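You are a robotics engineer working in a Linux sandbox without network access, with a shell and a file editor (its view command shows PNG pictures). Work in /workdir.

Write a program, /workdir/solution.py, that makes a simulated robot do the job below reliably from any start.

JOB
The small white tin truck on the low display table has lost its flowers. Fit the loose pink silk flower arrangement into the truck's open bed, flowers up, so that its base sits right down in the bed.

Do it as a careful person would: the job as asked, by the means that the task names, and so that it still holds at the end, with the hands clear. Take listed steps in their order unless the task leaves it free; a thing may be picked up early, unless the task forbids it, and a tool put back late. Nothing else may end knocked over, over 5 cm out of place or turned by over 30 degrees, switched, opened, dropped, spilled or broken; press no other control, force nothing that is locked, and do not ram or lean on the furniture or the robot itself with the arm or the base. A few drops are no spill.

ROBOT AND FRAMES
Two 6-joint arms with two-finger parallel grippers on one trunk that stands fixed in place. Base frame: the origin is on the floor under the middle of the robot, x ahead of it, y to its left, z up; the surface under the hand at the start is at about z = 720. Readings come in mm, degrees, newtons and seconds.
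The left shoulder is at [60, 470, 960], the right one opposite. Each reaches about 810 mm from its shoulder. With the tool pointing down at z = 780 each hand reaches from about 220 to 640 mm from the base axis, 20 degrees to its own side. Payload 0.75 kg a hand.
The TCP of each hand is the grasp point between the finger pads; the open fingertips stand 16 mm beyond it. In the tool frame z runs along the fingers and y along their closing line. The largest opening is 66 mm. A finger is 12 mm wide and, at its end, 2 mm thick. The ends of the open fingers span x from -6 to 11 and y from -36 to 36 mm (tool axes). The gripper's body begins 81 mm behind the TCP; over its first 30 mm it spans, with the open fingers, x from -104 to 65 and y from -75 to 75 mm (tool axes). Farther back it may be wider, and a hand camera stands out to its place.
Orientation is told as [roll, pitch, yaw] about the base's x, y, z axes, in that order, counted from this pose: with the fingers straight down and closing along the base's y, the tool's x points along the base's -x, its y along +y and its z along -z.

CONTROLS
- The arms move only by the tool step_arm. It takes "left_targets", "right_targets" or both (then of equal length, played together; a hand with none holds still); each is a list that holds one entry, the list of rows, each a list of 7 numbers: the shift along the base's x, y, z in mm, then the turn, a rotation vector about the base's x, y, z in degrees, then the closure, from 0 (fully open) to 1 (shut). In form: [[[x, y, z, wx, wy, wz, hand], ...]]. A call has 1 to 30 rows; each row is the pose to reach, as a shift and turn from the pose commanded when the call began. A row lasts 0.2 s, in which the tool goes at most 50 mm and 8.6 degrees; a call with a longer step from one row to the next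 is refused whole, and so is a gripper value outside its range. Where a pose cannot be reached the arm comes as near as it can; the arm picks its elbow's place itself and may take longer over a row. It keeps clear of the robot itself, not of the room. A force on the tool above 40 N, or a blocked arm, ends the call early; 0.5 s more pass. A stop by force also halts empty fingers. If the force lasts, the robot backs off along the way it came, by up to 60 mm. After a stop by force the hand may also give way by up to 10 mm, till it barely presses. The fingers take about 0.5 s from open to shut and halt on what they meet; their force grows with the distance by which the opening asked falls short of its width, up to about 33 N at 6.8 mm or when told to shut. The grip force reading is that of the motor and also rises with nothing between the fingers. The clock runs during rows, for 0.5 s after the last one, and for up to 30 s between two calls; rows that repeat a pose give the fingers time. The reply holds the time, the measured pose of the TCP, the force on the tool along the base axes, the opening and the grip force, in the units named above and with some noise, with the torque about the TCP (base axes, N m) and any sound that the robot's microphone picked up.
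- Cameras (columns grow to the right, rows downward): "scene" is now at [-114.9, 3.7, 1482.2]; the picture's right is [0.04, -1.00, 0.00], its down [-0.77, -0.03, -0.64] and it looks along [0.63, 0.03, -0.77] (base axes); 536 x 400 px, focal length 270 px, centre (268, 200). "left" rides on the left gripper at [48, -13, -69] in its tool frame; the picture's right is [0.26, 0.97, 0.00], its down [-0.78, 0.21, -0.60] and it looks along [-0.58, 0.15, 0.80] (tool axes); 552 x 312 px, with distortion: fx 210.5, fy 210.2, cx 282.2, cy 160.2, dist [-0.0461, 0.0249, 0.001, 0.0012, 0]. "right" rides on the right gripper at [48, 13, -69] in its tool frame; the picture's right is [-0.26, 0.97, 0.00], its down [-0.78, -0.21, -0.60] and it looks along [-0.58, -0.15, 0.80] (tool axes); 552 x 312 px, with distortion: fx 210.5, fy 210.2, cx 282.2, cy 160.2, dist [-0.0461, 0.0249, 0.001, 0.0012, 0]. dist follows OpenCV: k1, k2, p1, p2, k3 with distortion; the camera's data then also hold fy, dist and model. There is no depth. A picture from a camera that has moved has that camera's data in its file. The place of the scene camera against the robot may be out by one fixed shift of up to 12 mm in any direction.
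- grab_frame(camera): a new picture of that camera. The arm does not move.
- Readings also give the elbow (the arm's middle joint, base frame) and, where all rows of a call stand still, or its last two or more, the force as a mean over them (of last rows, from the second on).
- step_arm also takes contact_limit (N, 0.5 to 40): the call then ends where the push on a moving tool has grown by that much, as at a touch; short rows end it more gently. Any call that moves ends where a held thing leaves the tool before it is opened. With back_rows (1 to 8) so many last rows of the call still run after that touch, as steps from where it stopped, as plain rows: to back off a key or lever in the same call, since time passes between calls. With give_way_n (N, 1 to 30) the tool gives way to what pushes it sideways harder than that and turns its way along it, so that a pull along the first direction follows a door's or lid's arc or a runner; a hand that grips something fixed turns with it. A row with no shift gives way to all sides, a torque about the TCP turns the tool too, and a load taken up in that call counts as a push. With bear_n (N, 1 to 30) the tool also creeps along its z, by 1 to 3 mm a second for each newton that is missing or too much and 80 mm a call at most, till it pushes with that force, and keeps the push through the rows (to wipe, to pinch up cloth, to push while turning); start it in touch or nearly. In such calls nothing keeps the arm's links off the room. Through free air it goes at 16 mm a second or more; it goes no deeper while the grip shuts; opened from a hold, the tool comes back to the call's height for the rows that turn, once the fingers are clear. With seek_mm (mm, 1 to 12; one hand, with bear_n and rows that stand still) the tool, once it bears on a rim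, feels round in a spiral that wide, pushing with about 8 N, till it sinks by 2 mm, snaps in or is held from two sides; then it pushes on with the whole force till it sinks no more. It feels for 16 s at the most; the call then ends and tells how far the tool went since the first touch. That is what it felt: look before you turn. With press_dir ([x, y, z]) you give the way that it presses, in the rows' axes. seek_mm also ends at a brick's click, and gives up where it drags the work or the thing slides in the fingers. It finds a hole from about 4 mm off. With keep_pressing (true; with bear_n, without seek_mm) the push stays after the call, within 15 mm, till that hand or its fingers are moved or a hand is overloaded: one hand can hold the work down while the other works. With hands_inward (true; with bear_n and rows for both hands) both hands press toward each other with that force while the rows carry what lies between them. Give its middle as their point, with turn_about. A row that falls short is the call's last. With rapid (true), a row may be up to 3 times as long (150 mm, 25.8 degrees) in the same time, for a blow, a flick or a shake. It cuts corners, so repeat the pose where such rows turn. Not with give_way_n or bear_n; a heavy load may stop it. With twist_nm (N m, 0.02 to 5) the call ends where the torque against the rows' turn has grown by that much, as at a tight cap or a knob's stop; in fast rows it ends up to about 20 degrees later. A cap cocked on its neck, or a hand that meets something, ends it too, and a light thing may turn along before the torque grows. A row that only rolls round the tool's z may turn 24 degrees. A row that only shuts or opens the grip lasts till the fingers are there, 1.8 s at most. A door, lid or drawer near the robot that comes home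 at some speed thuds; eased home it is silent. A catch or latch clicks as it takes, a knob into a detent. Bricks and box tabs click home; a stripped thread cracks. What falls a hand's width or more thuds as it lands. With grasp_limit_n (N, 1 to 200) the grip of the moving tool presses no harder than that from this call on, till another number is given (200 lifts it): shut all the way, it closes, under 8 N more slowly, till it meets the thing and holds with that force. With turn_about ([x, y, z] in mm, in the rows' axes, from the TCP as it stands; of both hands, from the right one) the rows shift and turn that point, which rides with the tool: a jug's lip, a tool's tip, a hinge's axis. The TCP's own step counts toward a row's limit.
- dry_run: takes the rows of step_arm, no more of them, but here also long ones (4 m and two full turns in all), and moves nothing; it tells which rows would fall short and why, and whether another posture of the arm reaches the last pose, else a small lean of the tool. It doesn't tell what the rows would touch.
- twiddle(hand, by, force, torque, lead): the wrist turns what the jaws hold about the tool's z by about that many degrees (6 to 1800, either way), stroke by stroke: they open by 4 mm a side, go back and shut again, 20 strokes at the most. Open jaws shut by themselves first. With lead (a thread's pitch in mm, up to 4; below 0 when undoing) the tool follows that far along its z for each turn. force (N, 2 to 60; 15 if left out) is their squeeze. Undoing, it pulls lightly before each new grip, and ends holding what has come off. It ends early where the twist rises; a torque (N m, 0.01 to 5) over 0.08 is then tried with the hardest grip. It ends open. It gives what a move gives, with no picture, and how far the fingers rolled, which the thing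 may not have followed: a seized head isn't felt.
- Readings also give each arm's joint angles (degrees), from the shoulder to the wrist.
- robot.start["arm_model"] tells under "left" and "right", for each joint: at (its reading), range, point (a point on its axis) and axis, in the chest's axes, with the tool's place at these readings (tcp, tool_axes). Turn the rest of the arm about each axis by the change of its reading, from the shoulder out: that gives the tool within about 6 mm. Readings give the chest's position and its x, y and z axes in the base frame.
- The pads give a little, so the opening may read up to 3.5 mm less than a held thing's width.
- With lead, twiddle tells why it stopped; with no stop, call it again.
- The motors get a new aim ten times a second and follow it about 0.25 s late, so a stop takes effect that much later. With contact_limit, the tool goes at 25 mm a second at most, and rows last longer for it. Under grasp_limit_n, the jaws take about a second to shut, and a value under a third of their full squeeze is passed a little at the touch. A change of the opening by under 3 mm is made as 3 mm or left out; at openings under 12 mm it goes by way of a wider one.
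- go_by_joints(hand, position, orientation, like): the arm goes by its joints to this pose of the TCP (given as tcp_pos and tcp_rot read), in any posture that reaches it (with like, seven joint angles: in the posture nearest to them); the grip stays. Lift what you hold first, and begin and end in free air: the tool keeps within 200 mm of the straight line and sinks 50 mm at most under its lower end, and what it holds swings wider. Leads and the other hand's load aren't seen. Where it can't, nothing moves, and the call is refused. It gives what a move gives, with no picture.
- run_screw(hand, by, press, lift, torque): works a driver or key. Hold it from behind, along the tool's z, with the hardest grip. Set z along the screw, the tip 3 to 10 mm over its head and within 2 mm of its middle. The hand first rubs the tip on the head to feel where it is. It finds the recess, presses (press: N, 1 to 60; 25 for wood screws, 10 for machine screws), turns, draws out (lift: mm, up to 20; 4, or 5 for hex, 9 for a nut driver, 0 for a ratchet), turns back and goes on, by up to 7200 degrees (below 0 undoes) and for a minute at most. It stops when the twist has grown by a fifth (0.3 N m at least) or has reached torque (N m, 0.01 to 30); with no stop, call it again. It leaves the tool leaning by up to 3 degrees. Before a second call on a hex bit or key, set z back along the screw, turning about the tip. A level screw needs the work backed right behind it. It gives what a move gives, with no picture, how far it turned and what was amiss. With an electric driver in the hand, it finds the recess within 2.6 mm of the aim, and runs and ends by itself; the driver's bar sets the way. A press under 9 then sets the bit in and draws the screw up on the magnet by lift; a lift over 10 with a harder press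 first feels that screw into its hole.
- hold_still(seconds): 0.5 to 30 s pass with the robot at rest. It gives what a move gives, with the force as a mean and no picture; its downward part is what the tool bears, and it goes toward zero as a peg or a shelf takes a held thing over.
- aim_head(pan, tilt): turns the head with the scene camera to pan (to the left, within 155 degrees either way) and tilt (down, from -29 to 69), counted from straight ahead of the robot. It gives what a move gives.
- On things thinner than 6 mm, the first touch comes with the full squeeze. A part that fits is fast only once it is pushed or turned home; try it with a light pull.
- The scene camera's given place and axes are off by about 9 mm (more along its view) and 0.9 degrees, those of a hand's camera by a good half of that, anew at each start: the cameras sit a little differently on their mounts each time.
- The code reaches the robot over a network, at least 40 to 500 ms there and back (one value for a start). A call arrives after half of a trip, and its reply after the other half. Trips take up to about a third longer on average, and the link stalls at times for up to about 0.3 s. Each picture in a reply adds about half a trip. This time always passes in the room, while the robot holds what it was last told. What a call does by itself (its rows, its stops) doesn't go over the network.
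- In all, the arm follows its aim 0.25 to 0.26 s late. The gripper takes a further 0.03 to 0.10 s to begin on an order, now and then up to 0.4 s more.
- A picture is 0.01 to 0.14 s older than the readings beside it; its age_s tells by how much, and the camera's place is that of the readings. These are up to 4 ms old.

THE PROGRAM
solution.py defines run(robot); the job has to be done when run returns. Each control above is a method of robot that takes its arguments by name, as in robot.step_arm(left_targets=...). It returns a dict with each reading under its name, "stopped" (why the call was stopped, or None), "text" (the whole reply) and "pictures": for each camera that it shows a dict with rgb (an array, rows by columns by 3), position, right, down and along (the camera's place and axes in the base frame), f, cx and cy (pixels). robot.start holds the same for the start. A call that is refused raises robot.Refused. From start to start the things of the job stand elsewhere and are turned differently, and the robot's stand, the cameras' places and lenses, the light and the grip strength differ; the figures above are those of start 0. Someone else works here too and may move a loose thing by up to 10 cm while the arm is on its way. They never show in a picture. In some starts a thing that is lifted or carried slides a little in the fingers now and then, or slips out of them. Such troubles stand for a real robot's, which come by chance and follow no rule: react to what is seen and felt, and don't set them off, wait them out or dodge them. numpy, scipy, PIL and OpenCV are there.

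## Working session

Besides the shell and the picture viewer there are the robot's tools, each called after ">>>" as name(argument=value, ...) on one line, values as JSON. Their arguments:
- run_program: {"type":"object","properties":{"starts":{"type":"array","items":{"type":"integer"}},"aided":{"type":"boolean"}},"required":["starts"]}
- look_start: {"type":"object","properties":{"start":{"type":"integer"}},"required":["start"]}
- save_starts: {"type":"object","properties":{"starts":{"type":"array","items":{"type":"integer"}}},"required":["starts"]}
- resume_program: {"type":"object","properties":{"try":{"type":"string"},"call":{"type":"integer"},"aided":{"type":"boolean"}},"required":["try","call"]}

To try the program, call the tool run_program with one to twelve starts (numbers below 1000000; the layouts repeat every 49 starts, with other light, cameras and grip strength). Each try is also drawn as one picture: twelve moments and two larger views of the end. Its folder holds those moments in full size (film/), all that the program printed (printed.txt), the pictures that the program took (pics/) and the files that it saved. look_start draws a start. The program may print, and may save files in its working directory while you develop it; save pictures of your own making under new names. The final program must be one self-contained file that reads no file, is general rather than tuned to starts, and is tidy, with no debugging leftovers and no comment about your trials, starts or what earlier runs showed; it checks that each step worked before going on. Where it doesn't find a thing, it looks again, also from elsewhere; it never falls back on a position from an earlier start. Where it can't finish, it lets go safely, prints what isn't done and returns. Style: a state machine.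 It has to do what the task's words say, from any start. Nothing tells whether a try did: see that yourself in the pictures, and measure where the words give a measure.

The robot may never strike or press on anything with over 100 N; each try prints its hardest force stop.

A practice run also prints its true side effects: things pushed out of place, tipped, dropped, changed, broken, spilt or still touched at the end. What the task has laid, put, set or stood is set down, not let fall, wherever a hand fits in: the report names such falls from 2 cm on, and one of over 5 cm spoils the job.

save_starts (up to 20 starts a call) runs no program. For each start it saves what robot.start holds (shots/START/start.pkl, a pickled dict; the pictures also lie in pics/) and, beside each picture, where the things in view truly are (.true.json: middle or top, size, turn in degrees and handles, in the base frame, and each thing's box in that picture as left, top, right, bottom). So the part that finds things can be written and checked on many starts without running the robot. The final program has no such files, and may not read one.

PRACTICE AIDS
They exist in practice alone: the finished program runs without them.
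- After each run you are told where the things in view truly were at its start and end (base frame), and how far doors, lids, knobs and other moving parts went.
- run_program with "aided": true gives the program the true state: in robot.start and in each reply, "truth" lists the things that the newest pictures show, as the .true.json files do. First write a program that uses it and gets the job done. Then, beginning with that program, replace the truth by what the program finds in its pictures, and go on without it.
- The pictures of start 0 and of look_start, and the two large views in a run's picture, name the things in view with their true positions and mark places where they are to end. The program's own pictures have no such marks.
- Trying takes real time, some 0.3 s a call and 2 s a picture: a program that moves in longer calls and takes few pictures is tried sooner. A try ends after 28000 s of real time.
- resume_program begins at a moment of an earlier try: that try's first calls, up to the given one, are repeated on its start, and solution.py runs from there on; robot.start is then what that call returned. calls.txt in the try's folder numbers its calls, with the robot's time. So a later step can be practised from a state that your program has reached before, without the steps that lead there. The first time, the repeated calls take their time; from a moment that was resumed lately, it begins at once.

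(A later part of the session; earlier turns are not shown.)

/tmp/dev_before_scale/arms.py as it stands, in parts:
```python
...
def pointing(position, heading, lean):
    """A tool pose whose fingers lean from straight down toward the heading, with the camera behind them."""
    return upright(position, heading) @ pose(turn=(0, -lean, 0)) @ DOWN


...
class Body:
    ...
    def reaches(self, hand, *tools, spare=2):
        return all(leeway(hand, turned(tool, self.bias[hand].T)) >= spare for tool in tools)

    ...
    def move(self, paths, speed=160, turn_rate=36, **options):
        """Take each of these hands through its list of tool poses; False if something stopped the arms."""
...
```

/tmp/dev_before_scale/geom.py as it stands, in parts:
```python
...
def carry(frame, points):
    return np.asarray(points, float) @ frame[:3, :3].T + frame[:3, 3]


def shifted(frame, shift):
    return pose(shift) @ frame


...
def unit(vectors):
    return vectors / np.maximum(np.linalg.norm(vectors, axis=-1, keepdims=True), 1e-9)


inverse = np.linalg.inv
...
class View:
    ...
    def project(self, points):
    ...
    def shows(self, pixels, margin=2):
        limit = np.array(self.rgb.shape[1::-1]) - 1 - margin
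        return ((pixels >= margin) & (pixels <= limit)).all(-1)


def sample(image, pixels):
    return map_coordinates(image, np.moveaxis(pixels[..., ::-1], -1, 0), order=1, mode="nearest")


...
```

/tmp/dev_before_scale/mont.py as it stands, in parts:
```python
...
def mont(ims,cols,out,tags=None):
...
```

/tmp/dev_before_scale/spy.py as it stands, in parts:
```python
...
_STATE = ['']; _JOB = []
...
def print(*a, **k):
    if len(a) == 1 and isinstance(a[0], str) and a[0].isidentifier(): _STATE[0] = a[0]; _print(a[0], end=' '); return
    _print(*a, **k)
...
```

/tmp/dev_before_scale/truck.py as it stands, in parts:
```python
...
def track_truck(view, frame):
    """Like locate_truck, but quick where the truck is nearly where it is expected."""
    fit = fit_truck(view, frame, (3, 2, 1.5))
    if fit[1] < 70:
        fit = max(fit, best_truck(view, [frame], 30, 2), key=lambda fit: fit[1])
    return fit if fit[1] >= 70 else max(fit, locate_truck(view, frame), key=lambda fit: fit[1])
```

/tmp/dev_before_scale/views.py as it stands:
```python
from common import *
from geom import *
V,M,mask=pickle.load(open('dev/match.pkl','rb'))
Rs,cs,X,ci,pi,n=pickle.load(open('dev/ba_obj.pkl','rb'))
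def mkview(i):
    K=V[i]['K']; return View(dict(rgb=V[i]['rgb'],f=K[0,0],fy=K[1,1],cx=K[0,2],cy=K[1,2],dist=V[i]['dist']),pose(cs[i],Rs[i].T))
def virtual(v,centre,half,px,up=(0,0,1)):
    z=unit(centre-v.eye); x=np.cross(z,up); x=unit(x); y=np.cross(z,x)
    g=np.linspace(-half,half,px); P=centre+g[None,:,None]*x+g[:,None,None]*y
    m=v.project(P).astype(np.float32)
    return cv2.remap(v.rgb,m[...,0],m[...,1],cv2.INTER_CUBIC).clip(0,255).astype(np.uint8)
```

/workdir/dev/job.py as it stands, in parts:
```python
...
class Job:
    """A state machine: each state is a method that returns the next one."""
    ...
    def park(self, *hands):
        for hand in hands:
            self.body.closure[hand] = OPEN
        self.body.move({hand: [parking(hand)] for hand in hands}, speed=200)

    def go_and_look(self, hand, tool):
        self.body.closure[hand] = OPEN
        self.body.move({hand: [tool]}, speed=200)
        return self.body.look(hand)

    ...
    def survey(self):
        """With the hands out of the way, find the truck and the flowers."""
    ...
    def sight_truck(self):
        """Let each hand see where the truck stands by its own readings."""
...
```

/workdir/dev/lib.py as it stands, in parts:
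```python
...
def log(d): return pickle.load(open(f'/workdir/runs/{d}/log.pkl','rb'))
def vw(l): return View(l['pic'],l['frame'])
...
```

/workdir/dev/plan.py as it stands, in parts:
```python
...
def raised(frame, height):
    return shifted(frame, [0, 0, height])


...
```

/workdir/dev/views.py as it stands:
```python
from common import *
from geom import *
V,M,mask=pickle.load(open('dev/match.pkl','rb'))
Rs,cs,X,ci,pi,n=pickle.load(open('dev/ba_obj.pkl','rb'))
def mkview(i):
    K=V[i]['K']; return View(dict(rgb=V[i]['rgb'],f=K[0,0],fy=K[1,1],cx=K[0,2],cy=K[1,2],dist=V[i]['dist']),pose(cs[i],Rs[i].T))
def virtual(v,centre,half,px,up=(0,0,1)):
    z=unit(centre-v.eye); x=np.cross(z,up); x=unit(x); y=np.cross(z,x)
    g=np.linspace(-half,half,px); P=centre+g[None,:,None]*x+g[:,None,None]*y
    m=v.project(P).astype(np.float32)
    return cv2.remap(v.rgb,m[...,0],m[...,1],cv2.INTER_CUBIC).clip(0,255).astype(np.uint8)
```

View /tmp/a.png

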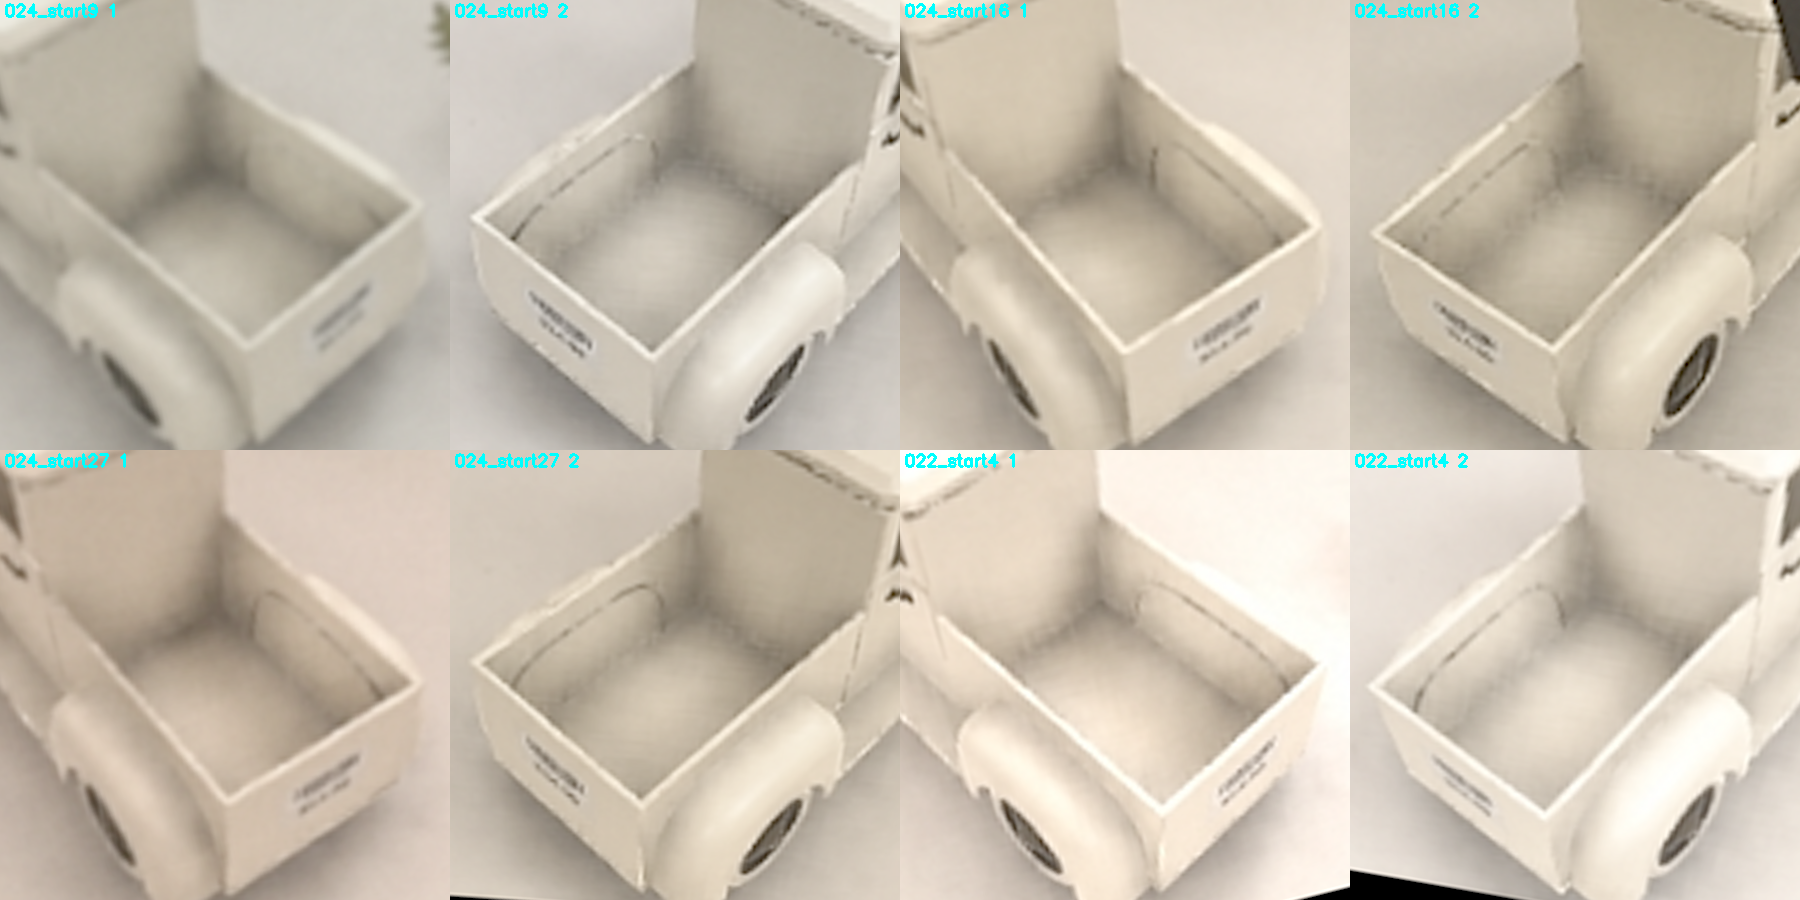

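```bash
cd /workdir; cat > dev/e14.py <<'E'


def run(robot):
    j = Job(robot); b = j.body; j.survey(); j.sight_truck(); j.park('right'); h = 'left'; _STATE[0] = 'top'
    T = j.truck_for[h]
    for z, lean in ((250, -12), (215, -12)):
        for y in (50, 38, 20, 0, -20, -38, -50)[::1 if z == 250 else -1]:
            tool = pointing([0, 0, 0], 0 if z == 250 else -15, lean); cam = (tool @ b.mount[h])[:3, 3]
            tool = T @ shifted(tool, np.array([-25 if z == 250 else -45, y, z]) - cam)
            if b.reaches(h, tool): j.go_and_look(h, tool)
    b.move({h: [raised(b.tool(h), 60)]})
E
cd dev; cat geom.py flow.py edge.py block.py truck.py fing.py arms.py plan.py job.py e14.py spy.py > ../solution.py
```

```text
(no output)
```

>>> run_program(starts=[11,12], aided=true)

```text
start 11: the program ran to its end; ended at 40 s after 29 calls; force stops 0; side effects: none; picture: runs/025_start11/film.png
truly, at the start (base frame, mm): small silk flower arrangement middle [288.0, -67.0, 793.0], turned -72.0 degrees; third top-shelf truck bed top [467.0, 100.0, 751.0], turned 0.0 degrees; third top-shelf truck rear wheels middle [458.0, 100.0, 747.0], turned to 0.0 degrees (shut 0.0, open 360.0); small tin truck middle [555.0, 100.0, 804.0], turned 0.0 degrees
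truly, at the end (base frame, mm): small silk flower arrangement middle [288.0, -67.0, 793.0], turned -72.0 degrees; third top-shelf truck bed top [467.0, 100.0, 751.0], turned 0.0 degrees; small tin truck middle [555.0, 100.0, 804.0], turned 0.0 degrees; third top-shelf truck front wheels middle [645.0, 100.0, 747.0], turned to 0.0 degrees (shut 0.0, open 360.0); candle lid middle [774.0, 390.0, 849.0], turned -124.0 degrees; jar candle middle [784.0, 380.0, 1004.0], turned -92.0 degrees; navy ceramic pumpkin middle [578.0, 518.0, 814.0], turned -93.0 degrees; jar candle middle [774.0, 390.0, 794.0], turned -124.0 degrees; candle lid middle [784.0, 380.0, 1059.0], turned -92.0 degrees
truly, parts that move: third top-shelf truck rear wheels turns from 0 (shut) to 360 (open) degrees: 0 at the start, 0 to 0 on the way, 0 at the end; third top-shelf truck front wheels turns from 0 (shut) to 360 (open) degrees: 0 at the start, 0 to 0 on the way, 0 at the end

survey@0 #0s 
sight_truck@9 #1l #2r #3l #4l #5l #6l #7l #8l #9l #10l #11l #12l

start 12: the program ran to its end; ended at 46 s after 29 calls; force stops 0; side effects: none; picture: runs/025_start12/film.png
truly, at the start (base frame, mm): small silk flower arrangement middle [357.0, -138.0, 793.0], turned 108.0 degrees; third top-shelf truck bed top [467.0, 100.0, 751.0], turned 0.0 degrees; small tin truck middle [555.0, 100.0, 804.0], turned 0.0 degrees; boxwood sprig middle [747.0, -177.0, 740.0], turned 0.0 degrees
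truly, at the end (base frame, mm): small silk flower arrangement middle [357.0, -138.0, 793.0], turned 108.0 degrees; third top-shelf truck bed top [467.0, 100.0, 751.0], turned 0.0 degrees; small tin truck middle [555.0, 100.0, 804.0], turned 0.0 degrees; third top-shelf truck front wheels middle [645.0, 100.0, 747.0], turned to 0.0 degrees (shut 0.0, open 360.0); navy ceramic pumpkin middle [578.0, 518.0, 814.0], turned -93.0 degrees; jar candle middle [784.0, 380.0, 1004.0], turned -92.0 degrees; candle lid middle [784.0, 380.0, 1059.0], turned -92.0 degrees; jar candle middle [774.0, 390.0, 794.0], turned -124.0 degrees
truly, parts that move: third top-shelf truck rear wheels turns from 0 (shut) to 360 (open) degrees: 0 at the start, 0 to 0 on the way, 0 at the end; third top-shelf truck front wheels turns from 0 (shut) to 360 (open) degrees: 0 at the start, 0 to 0 on the way, 0 at the end

survey@0 #0s 
sight_truck@9 #1l #2r #3l #4l #5l #6l #7l #8l #9l #10l #11l #12l
```

```bash
cd /workdir; cat > /tmp/p.py <<'E'
import sys; sys.path.insert(0,'dev')
from lib import *
ims=[];tags=[]
def top(v,T,z,s=4):
    g=np.mgrid[70:-70:-1/s,56:-56:-1/s]; P=carry(T,np.dstack([g[0],g[1],np.full_like(g[0],z)])); m=v.project(P).astype(np.float32)
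    return cv2.remap(v.rgb,m[...,0],m[...,1],cv2.INTER_CUBIC)
for d in ('025_start12','025_start11'):
  L=log(d)
  for i in (3,4,6,8,9,10):
    l=L[i]; v=vw(l); T,sc=track_truck(v,l['job']['truck_for']['left']); e=carry(inverse(T),v.eye)
    im=top(v,T,75); lo,hi=np.percentile(im,[2,99]); im=((im-lo)/(hi-lo)*255).clip(0,255).astype(np.uint8)
    ims.append(im); tags.append(f'{i} {sc:.0f} {e.round()}')
mont(ims[:4]+ims[6:10],4,'/tmp/a.png',tags[:4]+tags[6:10])
E
python3 /tmp/p.py
```

```text
(no output)
```

View /tmp/a.png

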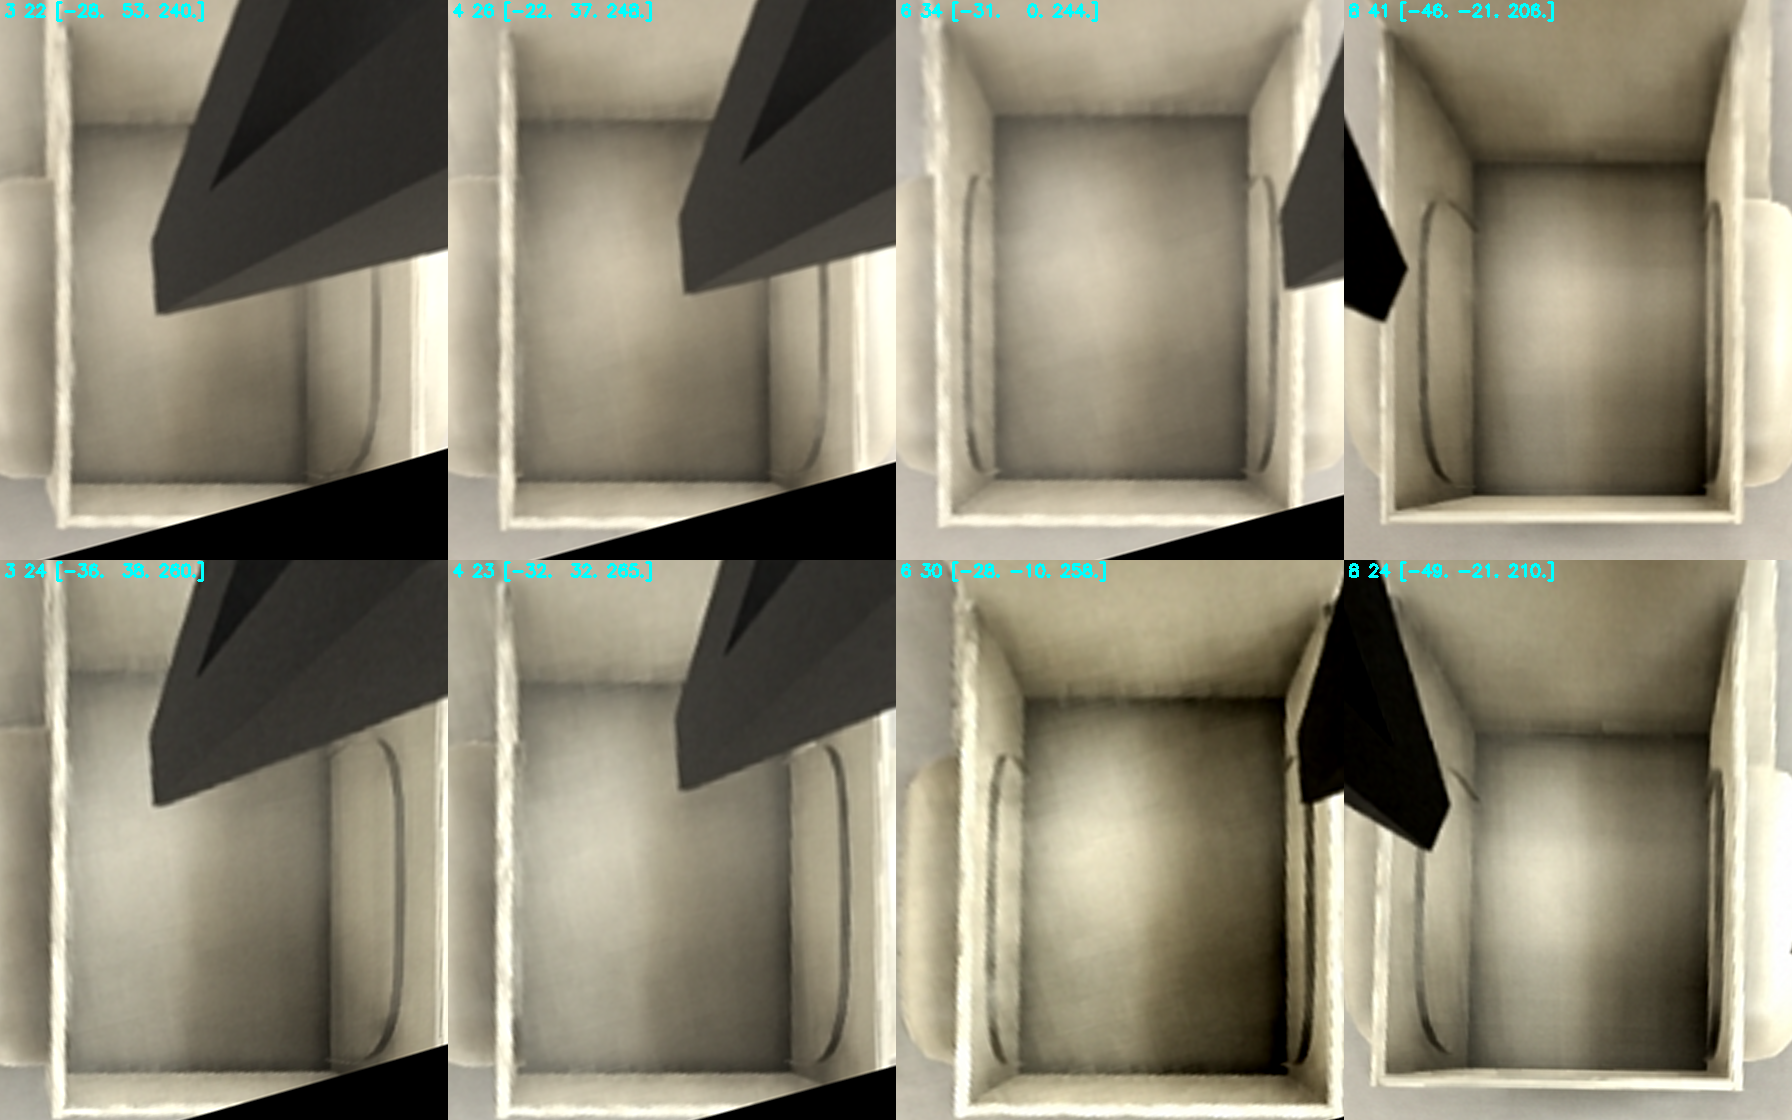

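```bash
cd /workdir; cat > /tmp/p.py <<'E'
import sys; sys.path.insert(0,'dev')
from lib import *
from views import mkview
W=[mkview(i) for i in range(93)]
g=np.moveaxis(np.mgrid[48:100:.7,-68:68:.7,50:120:.7],0,-1); P=g.reshape(-1,3)/1.02
num=np.zeros(len(P)); den=np.zeros(len(P))
for v in W:
    e=unit(v.eye-[70,0,80])
    if e[0]<-.45: continue
    r,gr,b=np.moveaxis(v.rgb+8,-1,0); m=((gr>0.9*r)&(gr>1.3*b)&(gr>40)).astype(np.float32)
    px=v.project(P); ok=v.shows(px); dark=(v.grey<45).astype(np.float32)
    s=sample(m,px); ok&=(sample(dark,px)<.5)|(s>.5)
    num+=s*ok; den+=ok
f=(num/np.maximum(den,8)).reshape(g.shape[:3])
for side in (1,-1):
    ff=f*(g[...,1]*side>0); m=ff>0.72*ff.max(); print(side,ff.max().round(2))
    for z in range(52,118,6):
        q=g[m&(abs(g[...,2]-z)<3)]
        if len(q): print('  z',z,'x %.0f..%.0f'%(q[:,0].min(),q[:,0].max()),'|y| %.1f..%.1f'%(abs(q[:,1]).min(),abs(q[:,1]).max()))
E
python3 /tmp/p.py
```

```text
1 1.0
  z 70 x 63..77 |y| 52.4..57.3
  z 76 x 60..79 |y| 51.0..56.6
  z 82 x 58..83 |y| 50.3..56.6
  z 88 x 63..86 |y| 49.6..55.2
  z 94 x 63..86 |y| 48.2..54.5
  z 100 x 77..79 |y| 48.9..51.0
-1 0.93
  z 70 x 61..80 |y| 49.8..54.0
  z 76 x 60..87 |y| 49.1..54.7
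  z 82 x 66..89 |y| 48.4..53.3
  z 88 x 65..89 |y| 48.4..53.3
  z 94 x 72..89 |y| 48.4..51.9
```

```bash
cd /workdir; ls dev; wc -l dev/*.py | tail -60; cat dev/build.sh; ls runs | tail -5
```

```text
arm0.py
arms.py
ba.pkl
ba.py
ba3.pkl
ba3.py
ba_obj.pkl
base.py
block.py
box.pkl
boxfit.py
build.sh
cloud.pkl
common.py
crop.py
depth.pkl
dots.pkl
dots.py
dots2.npy
dots2.py
e1.py
e10.py
e11.py
e12.py
e13.py
e14.py
e2.py
e3.py
e4.py
e5.py
e6.py
e7.py
e8.py
e9.py
edge.py
fing.py
flow.py
fuse.py
gan.py
geom.py
job.py
kin.py
lib.py
match.pkl
mont.py
mvs.py
plan.py
reach.py
scan.pkl
scan.py
sfm.py
spy.py
tF.pkl
tP.pkl
tcal.py
tcal2.py
tipres.pkl
tips.pkl
tips.py
tips2.py
tobs.py
tplan.py
truck.py
views.py
    58 dev/arm0.py
   164 dev/arms.py
    72 dev/ba.py
    82 dev/ba3.py
    39 dev/base.py
    57 dev/block.py
    52 dev/boxfit.py
    12 dev/common.py
     8 dev/crop.py
    49 dev/dots.py
    56 dev/dots2.py
    20 dev/e1.py
    20 dev/e10.py
    21 dev/e11.py
    12 dev/e12.py
    39 dev/e13.py
    11 dev/e14.py
    24 dev/e2.py
    26 dev/e3.py
    23 dev/e4.py
    36 dev/e5.py
    30 dev/e6.py
    18 dev/e7.py
    27 dev/e8.py
    16 dev/e9.py
    91 dev/edge.py
    41 dev/fing.py
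   134 dev/flow.py
    30 dev/fuse.py
    13 dev/gan.py
   121 dev/geom.py
   286 dev/job.py
    19 dev/kin.py
    33 dev/lib.py
    16 dev/mont.py
    33 dev/mvs.py
   140 dev/plan.py
    35 dev/reach.py
    23 dev/scan.py
    52 dev/sfm.py
    78 dev/spy.py
    44 dev/tcal.py
    34 dev/tcal2.py
    27 dev/tips.py
    52 dev/tips2.py
    15 dev/tobs.py
    11 dev/tplan.py
    88 dev/truck.py
    11 dev/views.py
  2399 total
cd /workdir/dev; cat geom.py flow.py edge.py block.py truck.py fing.py arms.py plan.py job.py $1 > ../solution.py; python3 -c "import runpy;runpy.run_path('../solution.py')"
024_start16
024_start27
024_start9
025_start11
025_start12
```

```bash
cd /workdir/dev; cat job.py
```

```text
# ---------------------------------------------------------------- the job

BLOCK_CORNERS = np.array([(x, y, 0) for x in (-0.5, 0.5) for y in (-0.5, 0.5)]) * BLOCK
GOOD_TRUCK, GOOD_BLOSSOMS = 42, 5.5         # scores from which a fit is believed
FERN_THICKNESS = 7.7, 9.5           # the gap between fingers that have the fern by its thickest part
LEAST_HOLD = 4.0                    # the fingers stay at least this far apart while they hold the fern


class Stuck(Exception):
    """The job can't go on."""


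class Job:
    """A state machine: each state is a method that returns the next one."""

    def __init__(self, robot):
        self.body = Body(robot)
        self.visits = Counter()
        self.truck = None           # the truck's pose as the scene camera has it
        self.truck_for = {}         # the same as each arm's own readings have it
        self.spot = None            # roughly where the flowers were last seen
        self.hand = None            # the hand that is at work
        self.flowers = None         # the arrangement's pose as that hand last saw it
        self.plan = None
        self.grip = None            # the tool's pose in the frame of the arrangement that it holds
        self.poor_grasps = 0
        self.grip_offset = 0        # how far along the fern the next grasp is moved after a poor one
        self.watches = []           # poses from which the watcher looks at the bed; the first is in use
        self.seen = None            # the arrangement's pose in the truck's frame as the watcher last saw it

    def run(self):
        state = self.survey
        while state:
            self.visits[state.__name__] += 1
            if self.visits[state.__name__] > 16:
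                raise Stuck(f"the step '{state.__name__}' keeps failing")
            state = state()

    # ------------------------------------------------------------ helpers

    def park(self, *hands):
        for hand in hands:
            self.body.closure[hand] = OPEN
        self.body.move({hand: [parking(hand)] for hand in hands}, speed=200)

    def go_and_look(self, hand, tool):
        self.body.closure[hand] = OPEN
        self.body.move({hand: [tool]}, speed=200)
        return self.body.look(hand)

    def overviews(self):
        """Pictures of the table, from ever more places."""
        yield self.body.look("scene")
        for pan in (0, 30, -30):
            self.body.robot.aim_head(pan=pan, tilt=50)
            yield self.body.look("scene")
        for hand in HANDS:
            yield self.go_and_look(hand, parking(hand) @ pose(turn=(0, -15, 0)))

    def close_views(self, hand, target, leans, distances):
        """Pictures of the target by that hand's camera, from up to three sides."""
        for swing in (0, 30, -30):
            heading = bearing(hand, target) + swing
            for tool in itertools.islice(vantages(self.body, hand, target, [heading], leans, distances), 1):
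                yield self.go_and_look(hand, tool)

    def see_flowers(self, view, near, expected=None):
        """Take the standing arrangement's pose from this picture; False if it isn't found."""
        frame, score = (None, 0) if expected is None else fit_blossoms(view, dots_near(view, near), expected)
        if score < GOOD_BLOSSOMS + 3:
            frame, score = max((frame, score), locate_flowers(view, near, 120), key=lambda fit: fit[1])
        if score < GOOD_BLOSSOMS:
            return False
        self.flowers = self.body.learn_bias(self.hand, frame)
        self.spot = carry(self.flowers, FLOWER_MIDDLE)
        return True

    def holding(self):
        return self.body.gap(self.hand) >= LEAST_HOLD

    def held(self):
        """The pose of the arrangement that the hand holds."""
        return self.body.tool(self.hand) @ inverse(self.grip)

    def bring(self, *stops, speed=40):
        """Slowly take the held arrangement through these poses in the truck's frame."""
        tools = [self.truck_for[PLACER] @ stop @ self.grip for stop in stops]
        return self.body.move({PLACER: tools}, speed=speed, turn_rate=15)

    def let_go(self):
        """Free the fern and rise straight off it."""
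        self.spot = carry(self.held(), FLOWER_MIDDLE)
        self.body.set_fingers(self.hand, AJAR)
        self.body.move({self.hand: [raised(self.body.tool(self.hand), 55)]}, speed=80)
        self.body.set_fingers(self.hand, OPEN)

    def watch_bed(self, expected):
        """Let the watcher see the arrangement's pose in the truck's frame; False if it doesn't."""
        view = self.body.look(WATCHER)
        truck, score = track_truck(view, self.truck_for[WATCHER])
        if score < GOOD_TRUCK:
            return False
        self.truck_for[WATCHER] = self.body.learn_bias(WATCHER, truck, yaw_of(self.truck))
        flowers, score = locate_hanging(view, truck @ expected, carry(truck, [0, 0, BED_RIM])[2])
        if score < GOOD_BLOSSOMS:
            return False
        self.seen = inverse(truck) @ flowers
        return True

    def watch_held(self):
        """Watch the held arrangement, and take up how it sits in the fingers and where the truck stands."""
        if not self.watch_bed(inverse(self.truck_for[PLACER]) @ self.held()):
            return False
        tool = self.body.tool(PLACER)
        held = pose(tool[:3, 3], (self.truck_for[PLACER] @ self.seen)[:3, :3]) @ pose(-self.grip[:3, 3])
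        self.grip, self.truck_for[PLACER] = inverse(held) @ tool, held @ inverse(self.seen)
        return True

    # ------------------------------------------------------------ states

    def survey(self):
        """With the hands out of the way, find the truck and the flowers."""
        self.park(*HANDS)
        self.spot = None
        for view in self.overviews():
            if self.truck is None:
                truck, score = search_truck(view, TABLE)
                if score >= GOOD_TRUCK:
                    middle = view.at_height(view.project(carry(truck, TRUCK_MIDDLE)), TABLE + TRUCK_MIDDLE[2])[0]
                    self.truck = upright(middle, yaw_of(truck)) @ pose(-TRUCK_MIDDLE)
            if self.spot is None:
                self.spot = search_flowers(view, TABLE)
            if self.truck is not None and self.spot is not None:
                self.hand = max(HANDS, key=lambda hand: -size(self.spot - carry(MIRROR[hand], SHOULDER)))
                return self.look if self.truck_for else self.sight_truck
        raise Stuck("the truck wasn't found" if self.truck is None else "the flowers weren't found")

    def sight_truck(self):
        """Let each hand see where the truck stands by its own readings."""
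        for hand in (OTHER[self.hand], self.hand):
            for view in self.close_views(hand, carry(self.truck, BED_MIDDLE), (25, 35, 45), (320, 380, 440)):
                truck, score = locate_truck(view, self.truck)
                if score >= GOOD_TRUCK:
                    self.truck_for[hand] = self.body.learn_bias(hand, truck, yaw_of(self.truck))
                    break
            else:
                self.truck, self.truck_for = None, {}
                return self.survey
            if hand != self.hand:
                self.park(hand)
        return self.look

    def look(self):
        """Find the arrangement's pose from above."""
        for view in self.close_views(self.hand, self.spot, (0, 12, 24, 36), (200, 240)):
            if self.see_flowers(view, self.spot):
                return self.choose
        return self.survey

    def choose(self):
        """Plan to take the arrangement into the bed, or else to a spot from where that can be done."""
        body, hand, other = self.body, self.hand, OTHER[self.hand]
        truck = self.truck_for[hand]
        self.plan = (plan_placing(body, self.flowers, truck, spare=2 if hand == PLACER else 8)
                     or plan_staging(body, self.flowers, truck, (hand, other)))
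        if self.plan is None:
            raise Stuck("no hand can reach the arrangement's fern")
        if self.plan.hand != hand:
            self.spot = carry(self.truck_for[other] @ inverse(truck), self.spot)
            self.park(hand)
            self.hand = other
            return self.look
        if self.plan.into_bed:
            at_bed = [truck @ stop @ self.plan.grip for stop in (ARRIVAL, SEATED)]
            self.watches = list(watch_places(body, self.truck_for[WATCHER], at_bed))
            if not self.watches:
                raise Stuck("the other hand finds no place to watch the bed from")
            on_way = [stop @ self.plan.grip for stop in (self.flowers, *self.plan.path)]
            body.move({WATCHER: [standby(self.watches[0], on_way)]}, speed=200)
        return self.approach

    def approach(self):
        """Look again from close by, with the hand already turned for the grasp."""
        planned = self.flowers
        view = self.go_and_look(self.hand, facing(self.body, self.hand, planned @ self.plan.grip, self.spot, 175))
        if not self.see_flowers(view, self.spot, planned):
            return self.look
        moved = step_between(planned, self.flowers)
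        return self.choose if size(moved[:3]) > 30 or abs(moved[5]) > 12 else self.grasp

    def grasp(self):
        """Put the fingers down on both sides of the fern and shut them; the gap tells how well they have it."""
        body, hand = self.body, self.hand
        self.grip = shifted(self.plan.grip, self.grip_offset * FERN_FORWARD)
        goal = self.flowers @ self.grip
        body.closure[hand] = AJAR
        body.move({hand: [raised(goal, 38)]})
        body.settle(hand, goal)
        if size((goal - body.tool(hand))[:3, 3]) < 9:
            body.set_fingers(hand, SHUT)
            self.grip = inverse(self.flowers) @ body.tool(hand)
            gap, (thin, thick) = body.gap(hand), FERN_THICKNESS
            if thin - 0.6 * self.poor_grasps <= gap <= thick + 2 * self.poor_grasps and self.holding():
                self.poor_grasps = self.grip_offset = 0
                return self.lift_over_bed if self.plan.into_bed else self.stage
            self.poor_grasps += 1
            self.grip_offset = np.clip(self.grip_offset + (3 if gap < thin else -4), -6, 6) if gap > 6.2 else 0
        self.let_go()
        return self.approach

    def stage(self):
        """Move the arrangement just over the table to the planned spot and set it down."""
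        body, hand = self.body, self.hand
        height = self.flowers[2, 3] - self.plan.path[0][2, 3]
        stops = [self.flowers] + [raised(stop, height) for stop in self.plan.path[1:]]
        body.move({hand: [raised(stop, SKIM) @ self.grip for stop in stops]})
        if self.holding():
            resting = self.held()
            body.move({hand: [raised(resting, self.flowers[2, 3] + 5 - resting[2, 3]) @ self.grip]}, speed=40)
        self.let_go()
        return self.look

    def lift_over_bed(self):
        """Lift the arrangement and, if the hold is still good, carry it over the bed."""
        body = self.body
        body.move({PLACER: [raised(self.flowers, 35) @ self.grip]}, speed=100)
        if not self.holding():
            return self.recover
        path = way_to_bed(self.held(), self.truck_for[PLACER])
        if not body.move({PLACER: [stop @ self.grip for stop in path]}, speed=130):
            return self.recover
        body.move({WATCHER: self.watches[:1]}, speed=200)
        return self.align

    def align(self):
        """Bring the block level and square just over the bed's opening."""
        if not self.holding():
            return self.recover
        if not self.watch_held():
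            self.watches = self.watches[1:] + self.watches[:1]
            self.body.move({WATCHER: self.watches[:1]})
            return self.align
        corners = carry(self.seen, BLOCK_CORNERS)
        off = np.abs(corners - carry(HOVER, BLOCK_CORNERS)).max(0)
        if (off < [2.2, 2.2, 5.0]).all():
            return self.lower
        lack = HOVER[2, 3] - 3 - corners[:, 2].min()
        self.bring(*([raised(self.seen, lack)] if lack > 0 else []), HOVER)
        return self.align

    def lower(self):
        """Lower the block by a step, and see that it went down."""
        height = self.seen[2, 3]
        step = min(height - BED_FLOOR + 1, 12 if height > BED_RIM - 12 else 18)
        self.bring(raised(SEATED, height - step - BED_FLOOR), speed=30)
        if not self.holding():
            return self.recover
        if not self.watch_held():
            return self.recover
        if self.seen[2, 3] < BED_FLOOR + 3:
            return self.release
        if height - self.seen[2, 3] < 0.3 * step:
            self.bring(raised(self.seen, 15))
            return self.align
        return self.lower

    def release(self):
        self.let_go()
        self.watch_bed(SEATED)
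        self.park(*HANDS)
        return None

    def recover(self):
        self.body.look(OTHER[self.hand])
        self.let_go()
        self.park(*HANDS)
        return None


def run(robot):
    try:
        Job(robot).run()
    except Stuck as reason:
        print("Not done:", reason)
```

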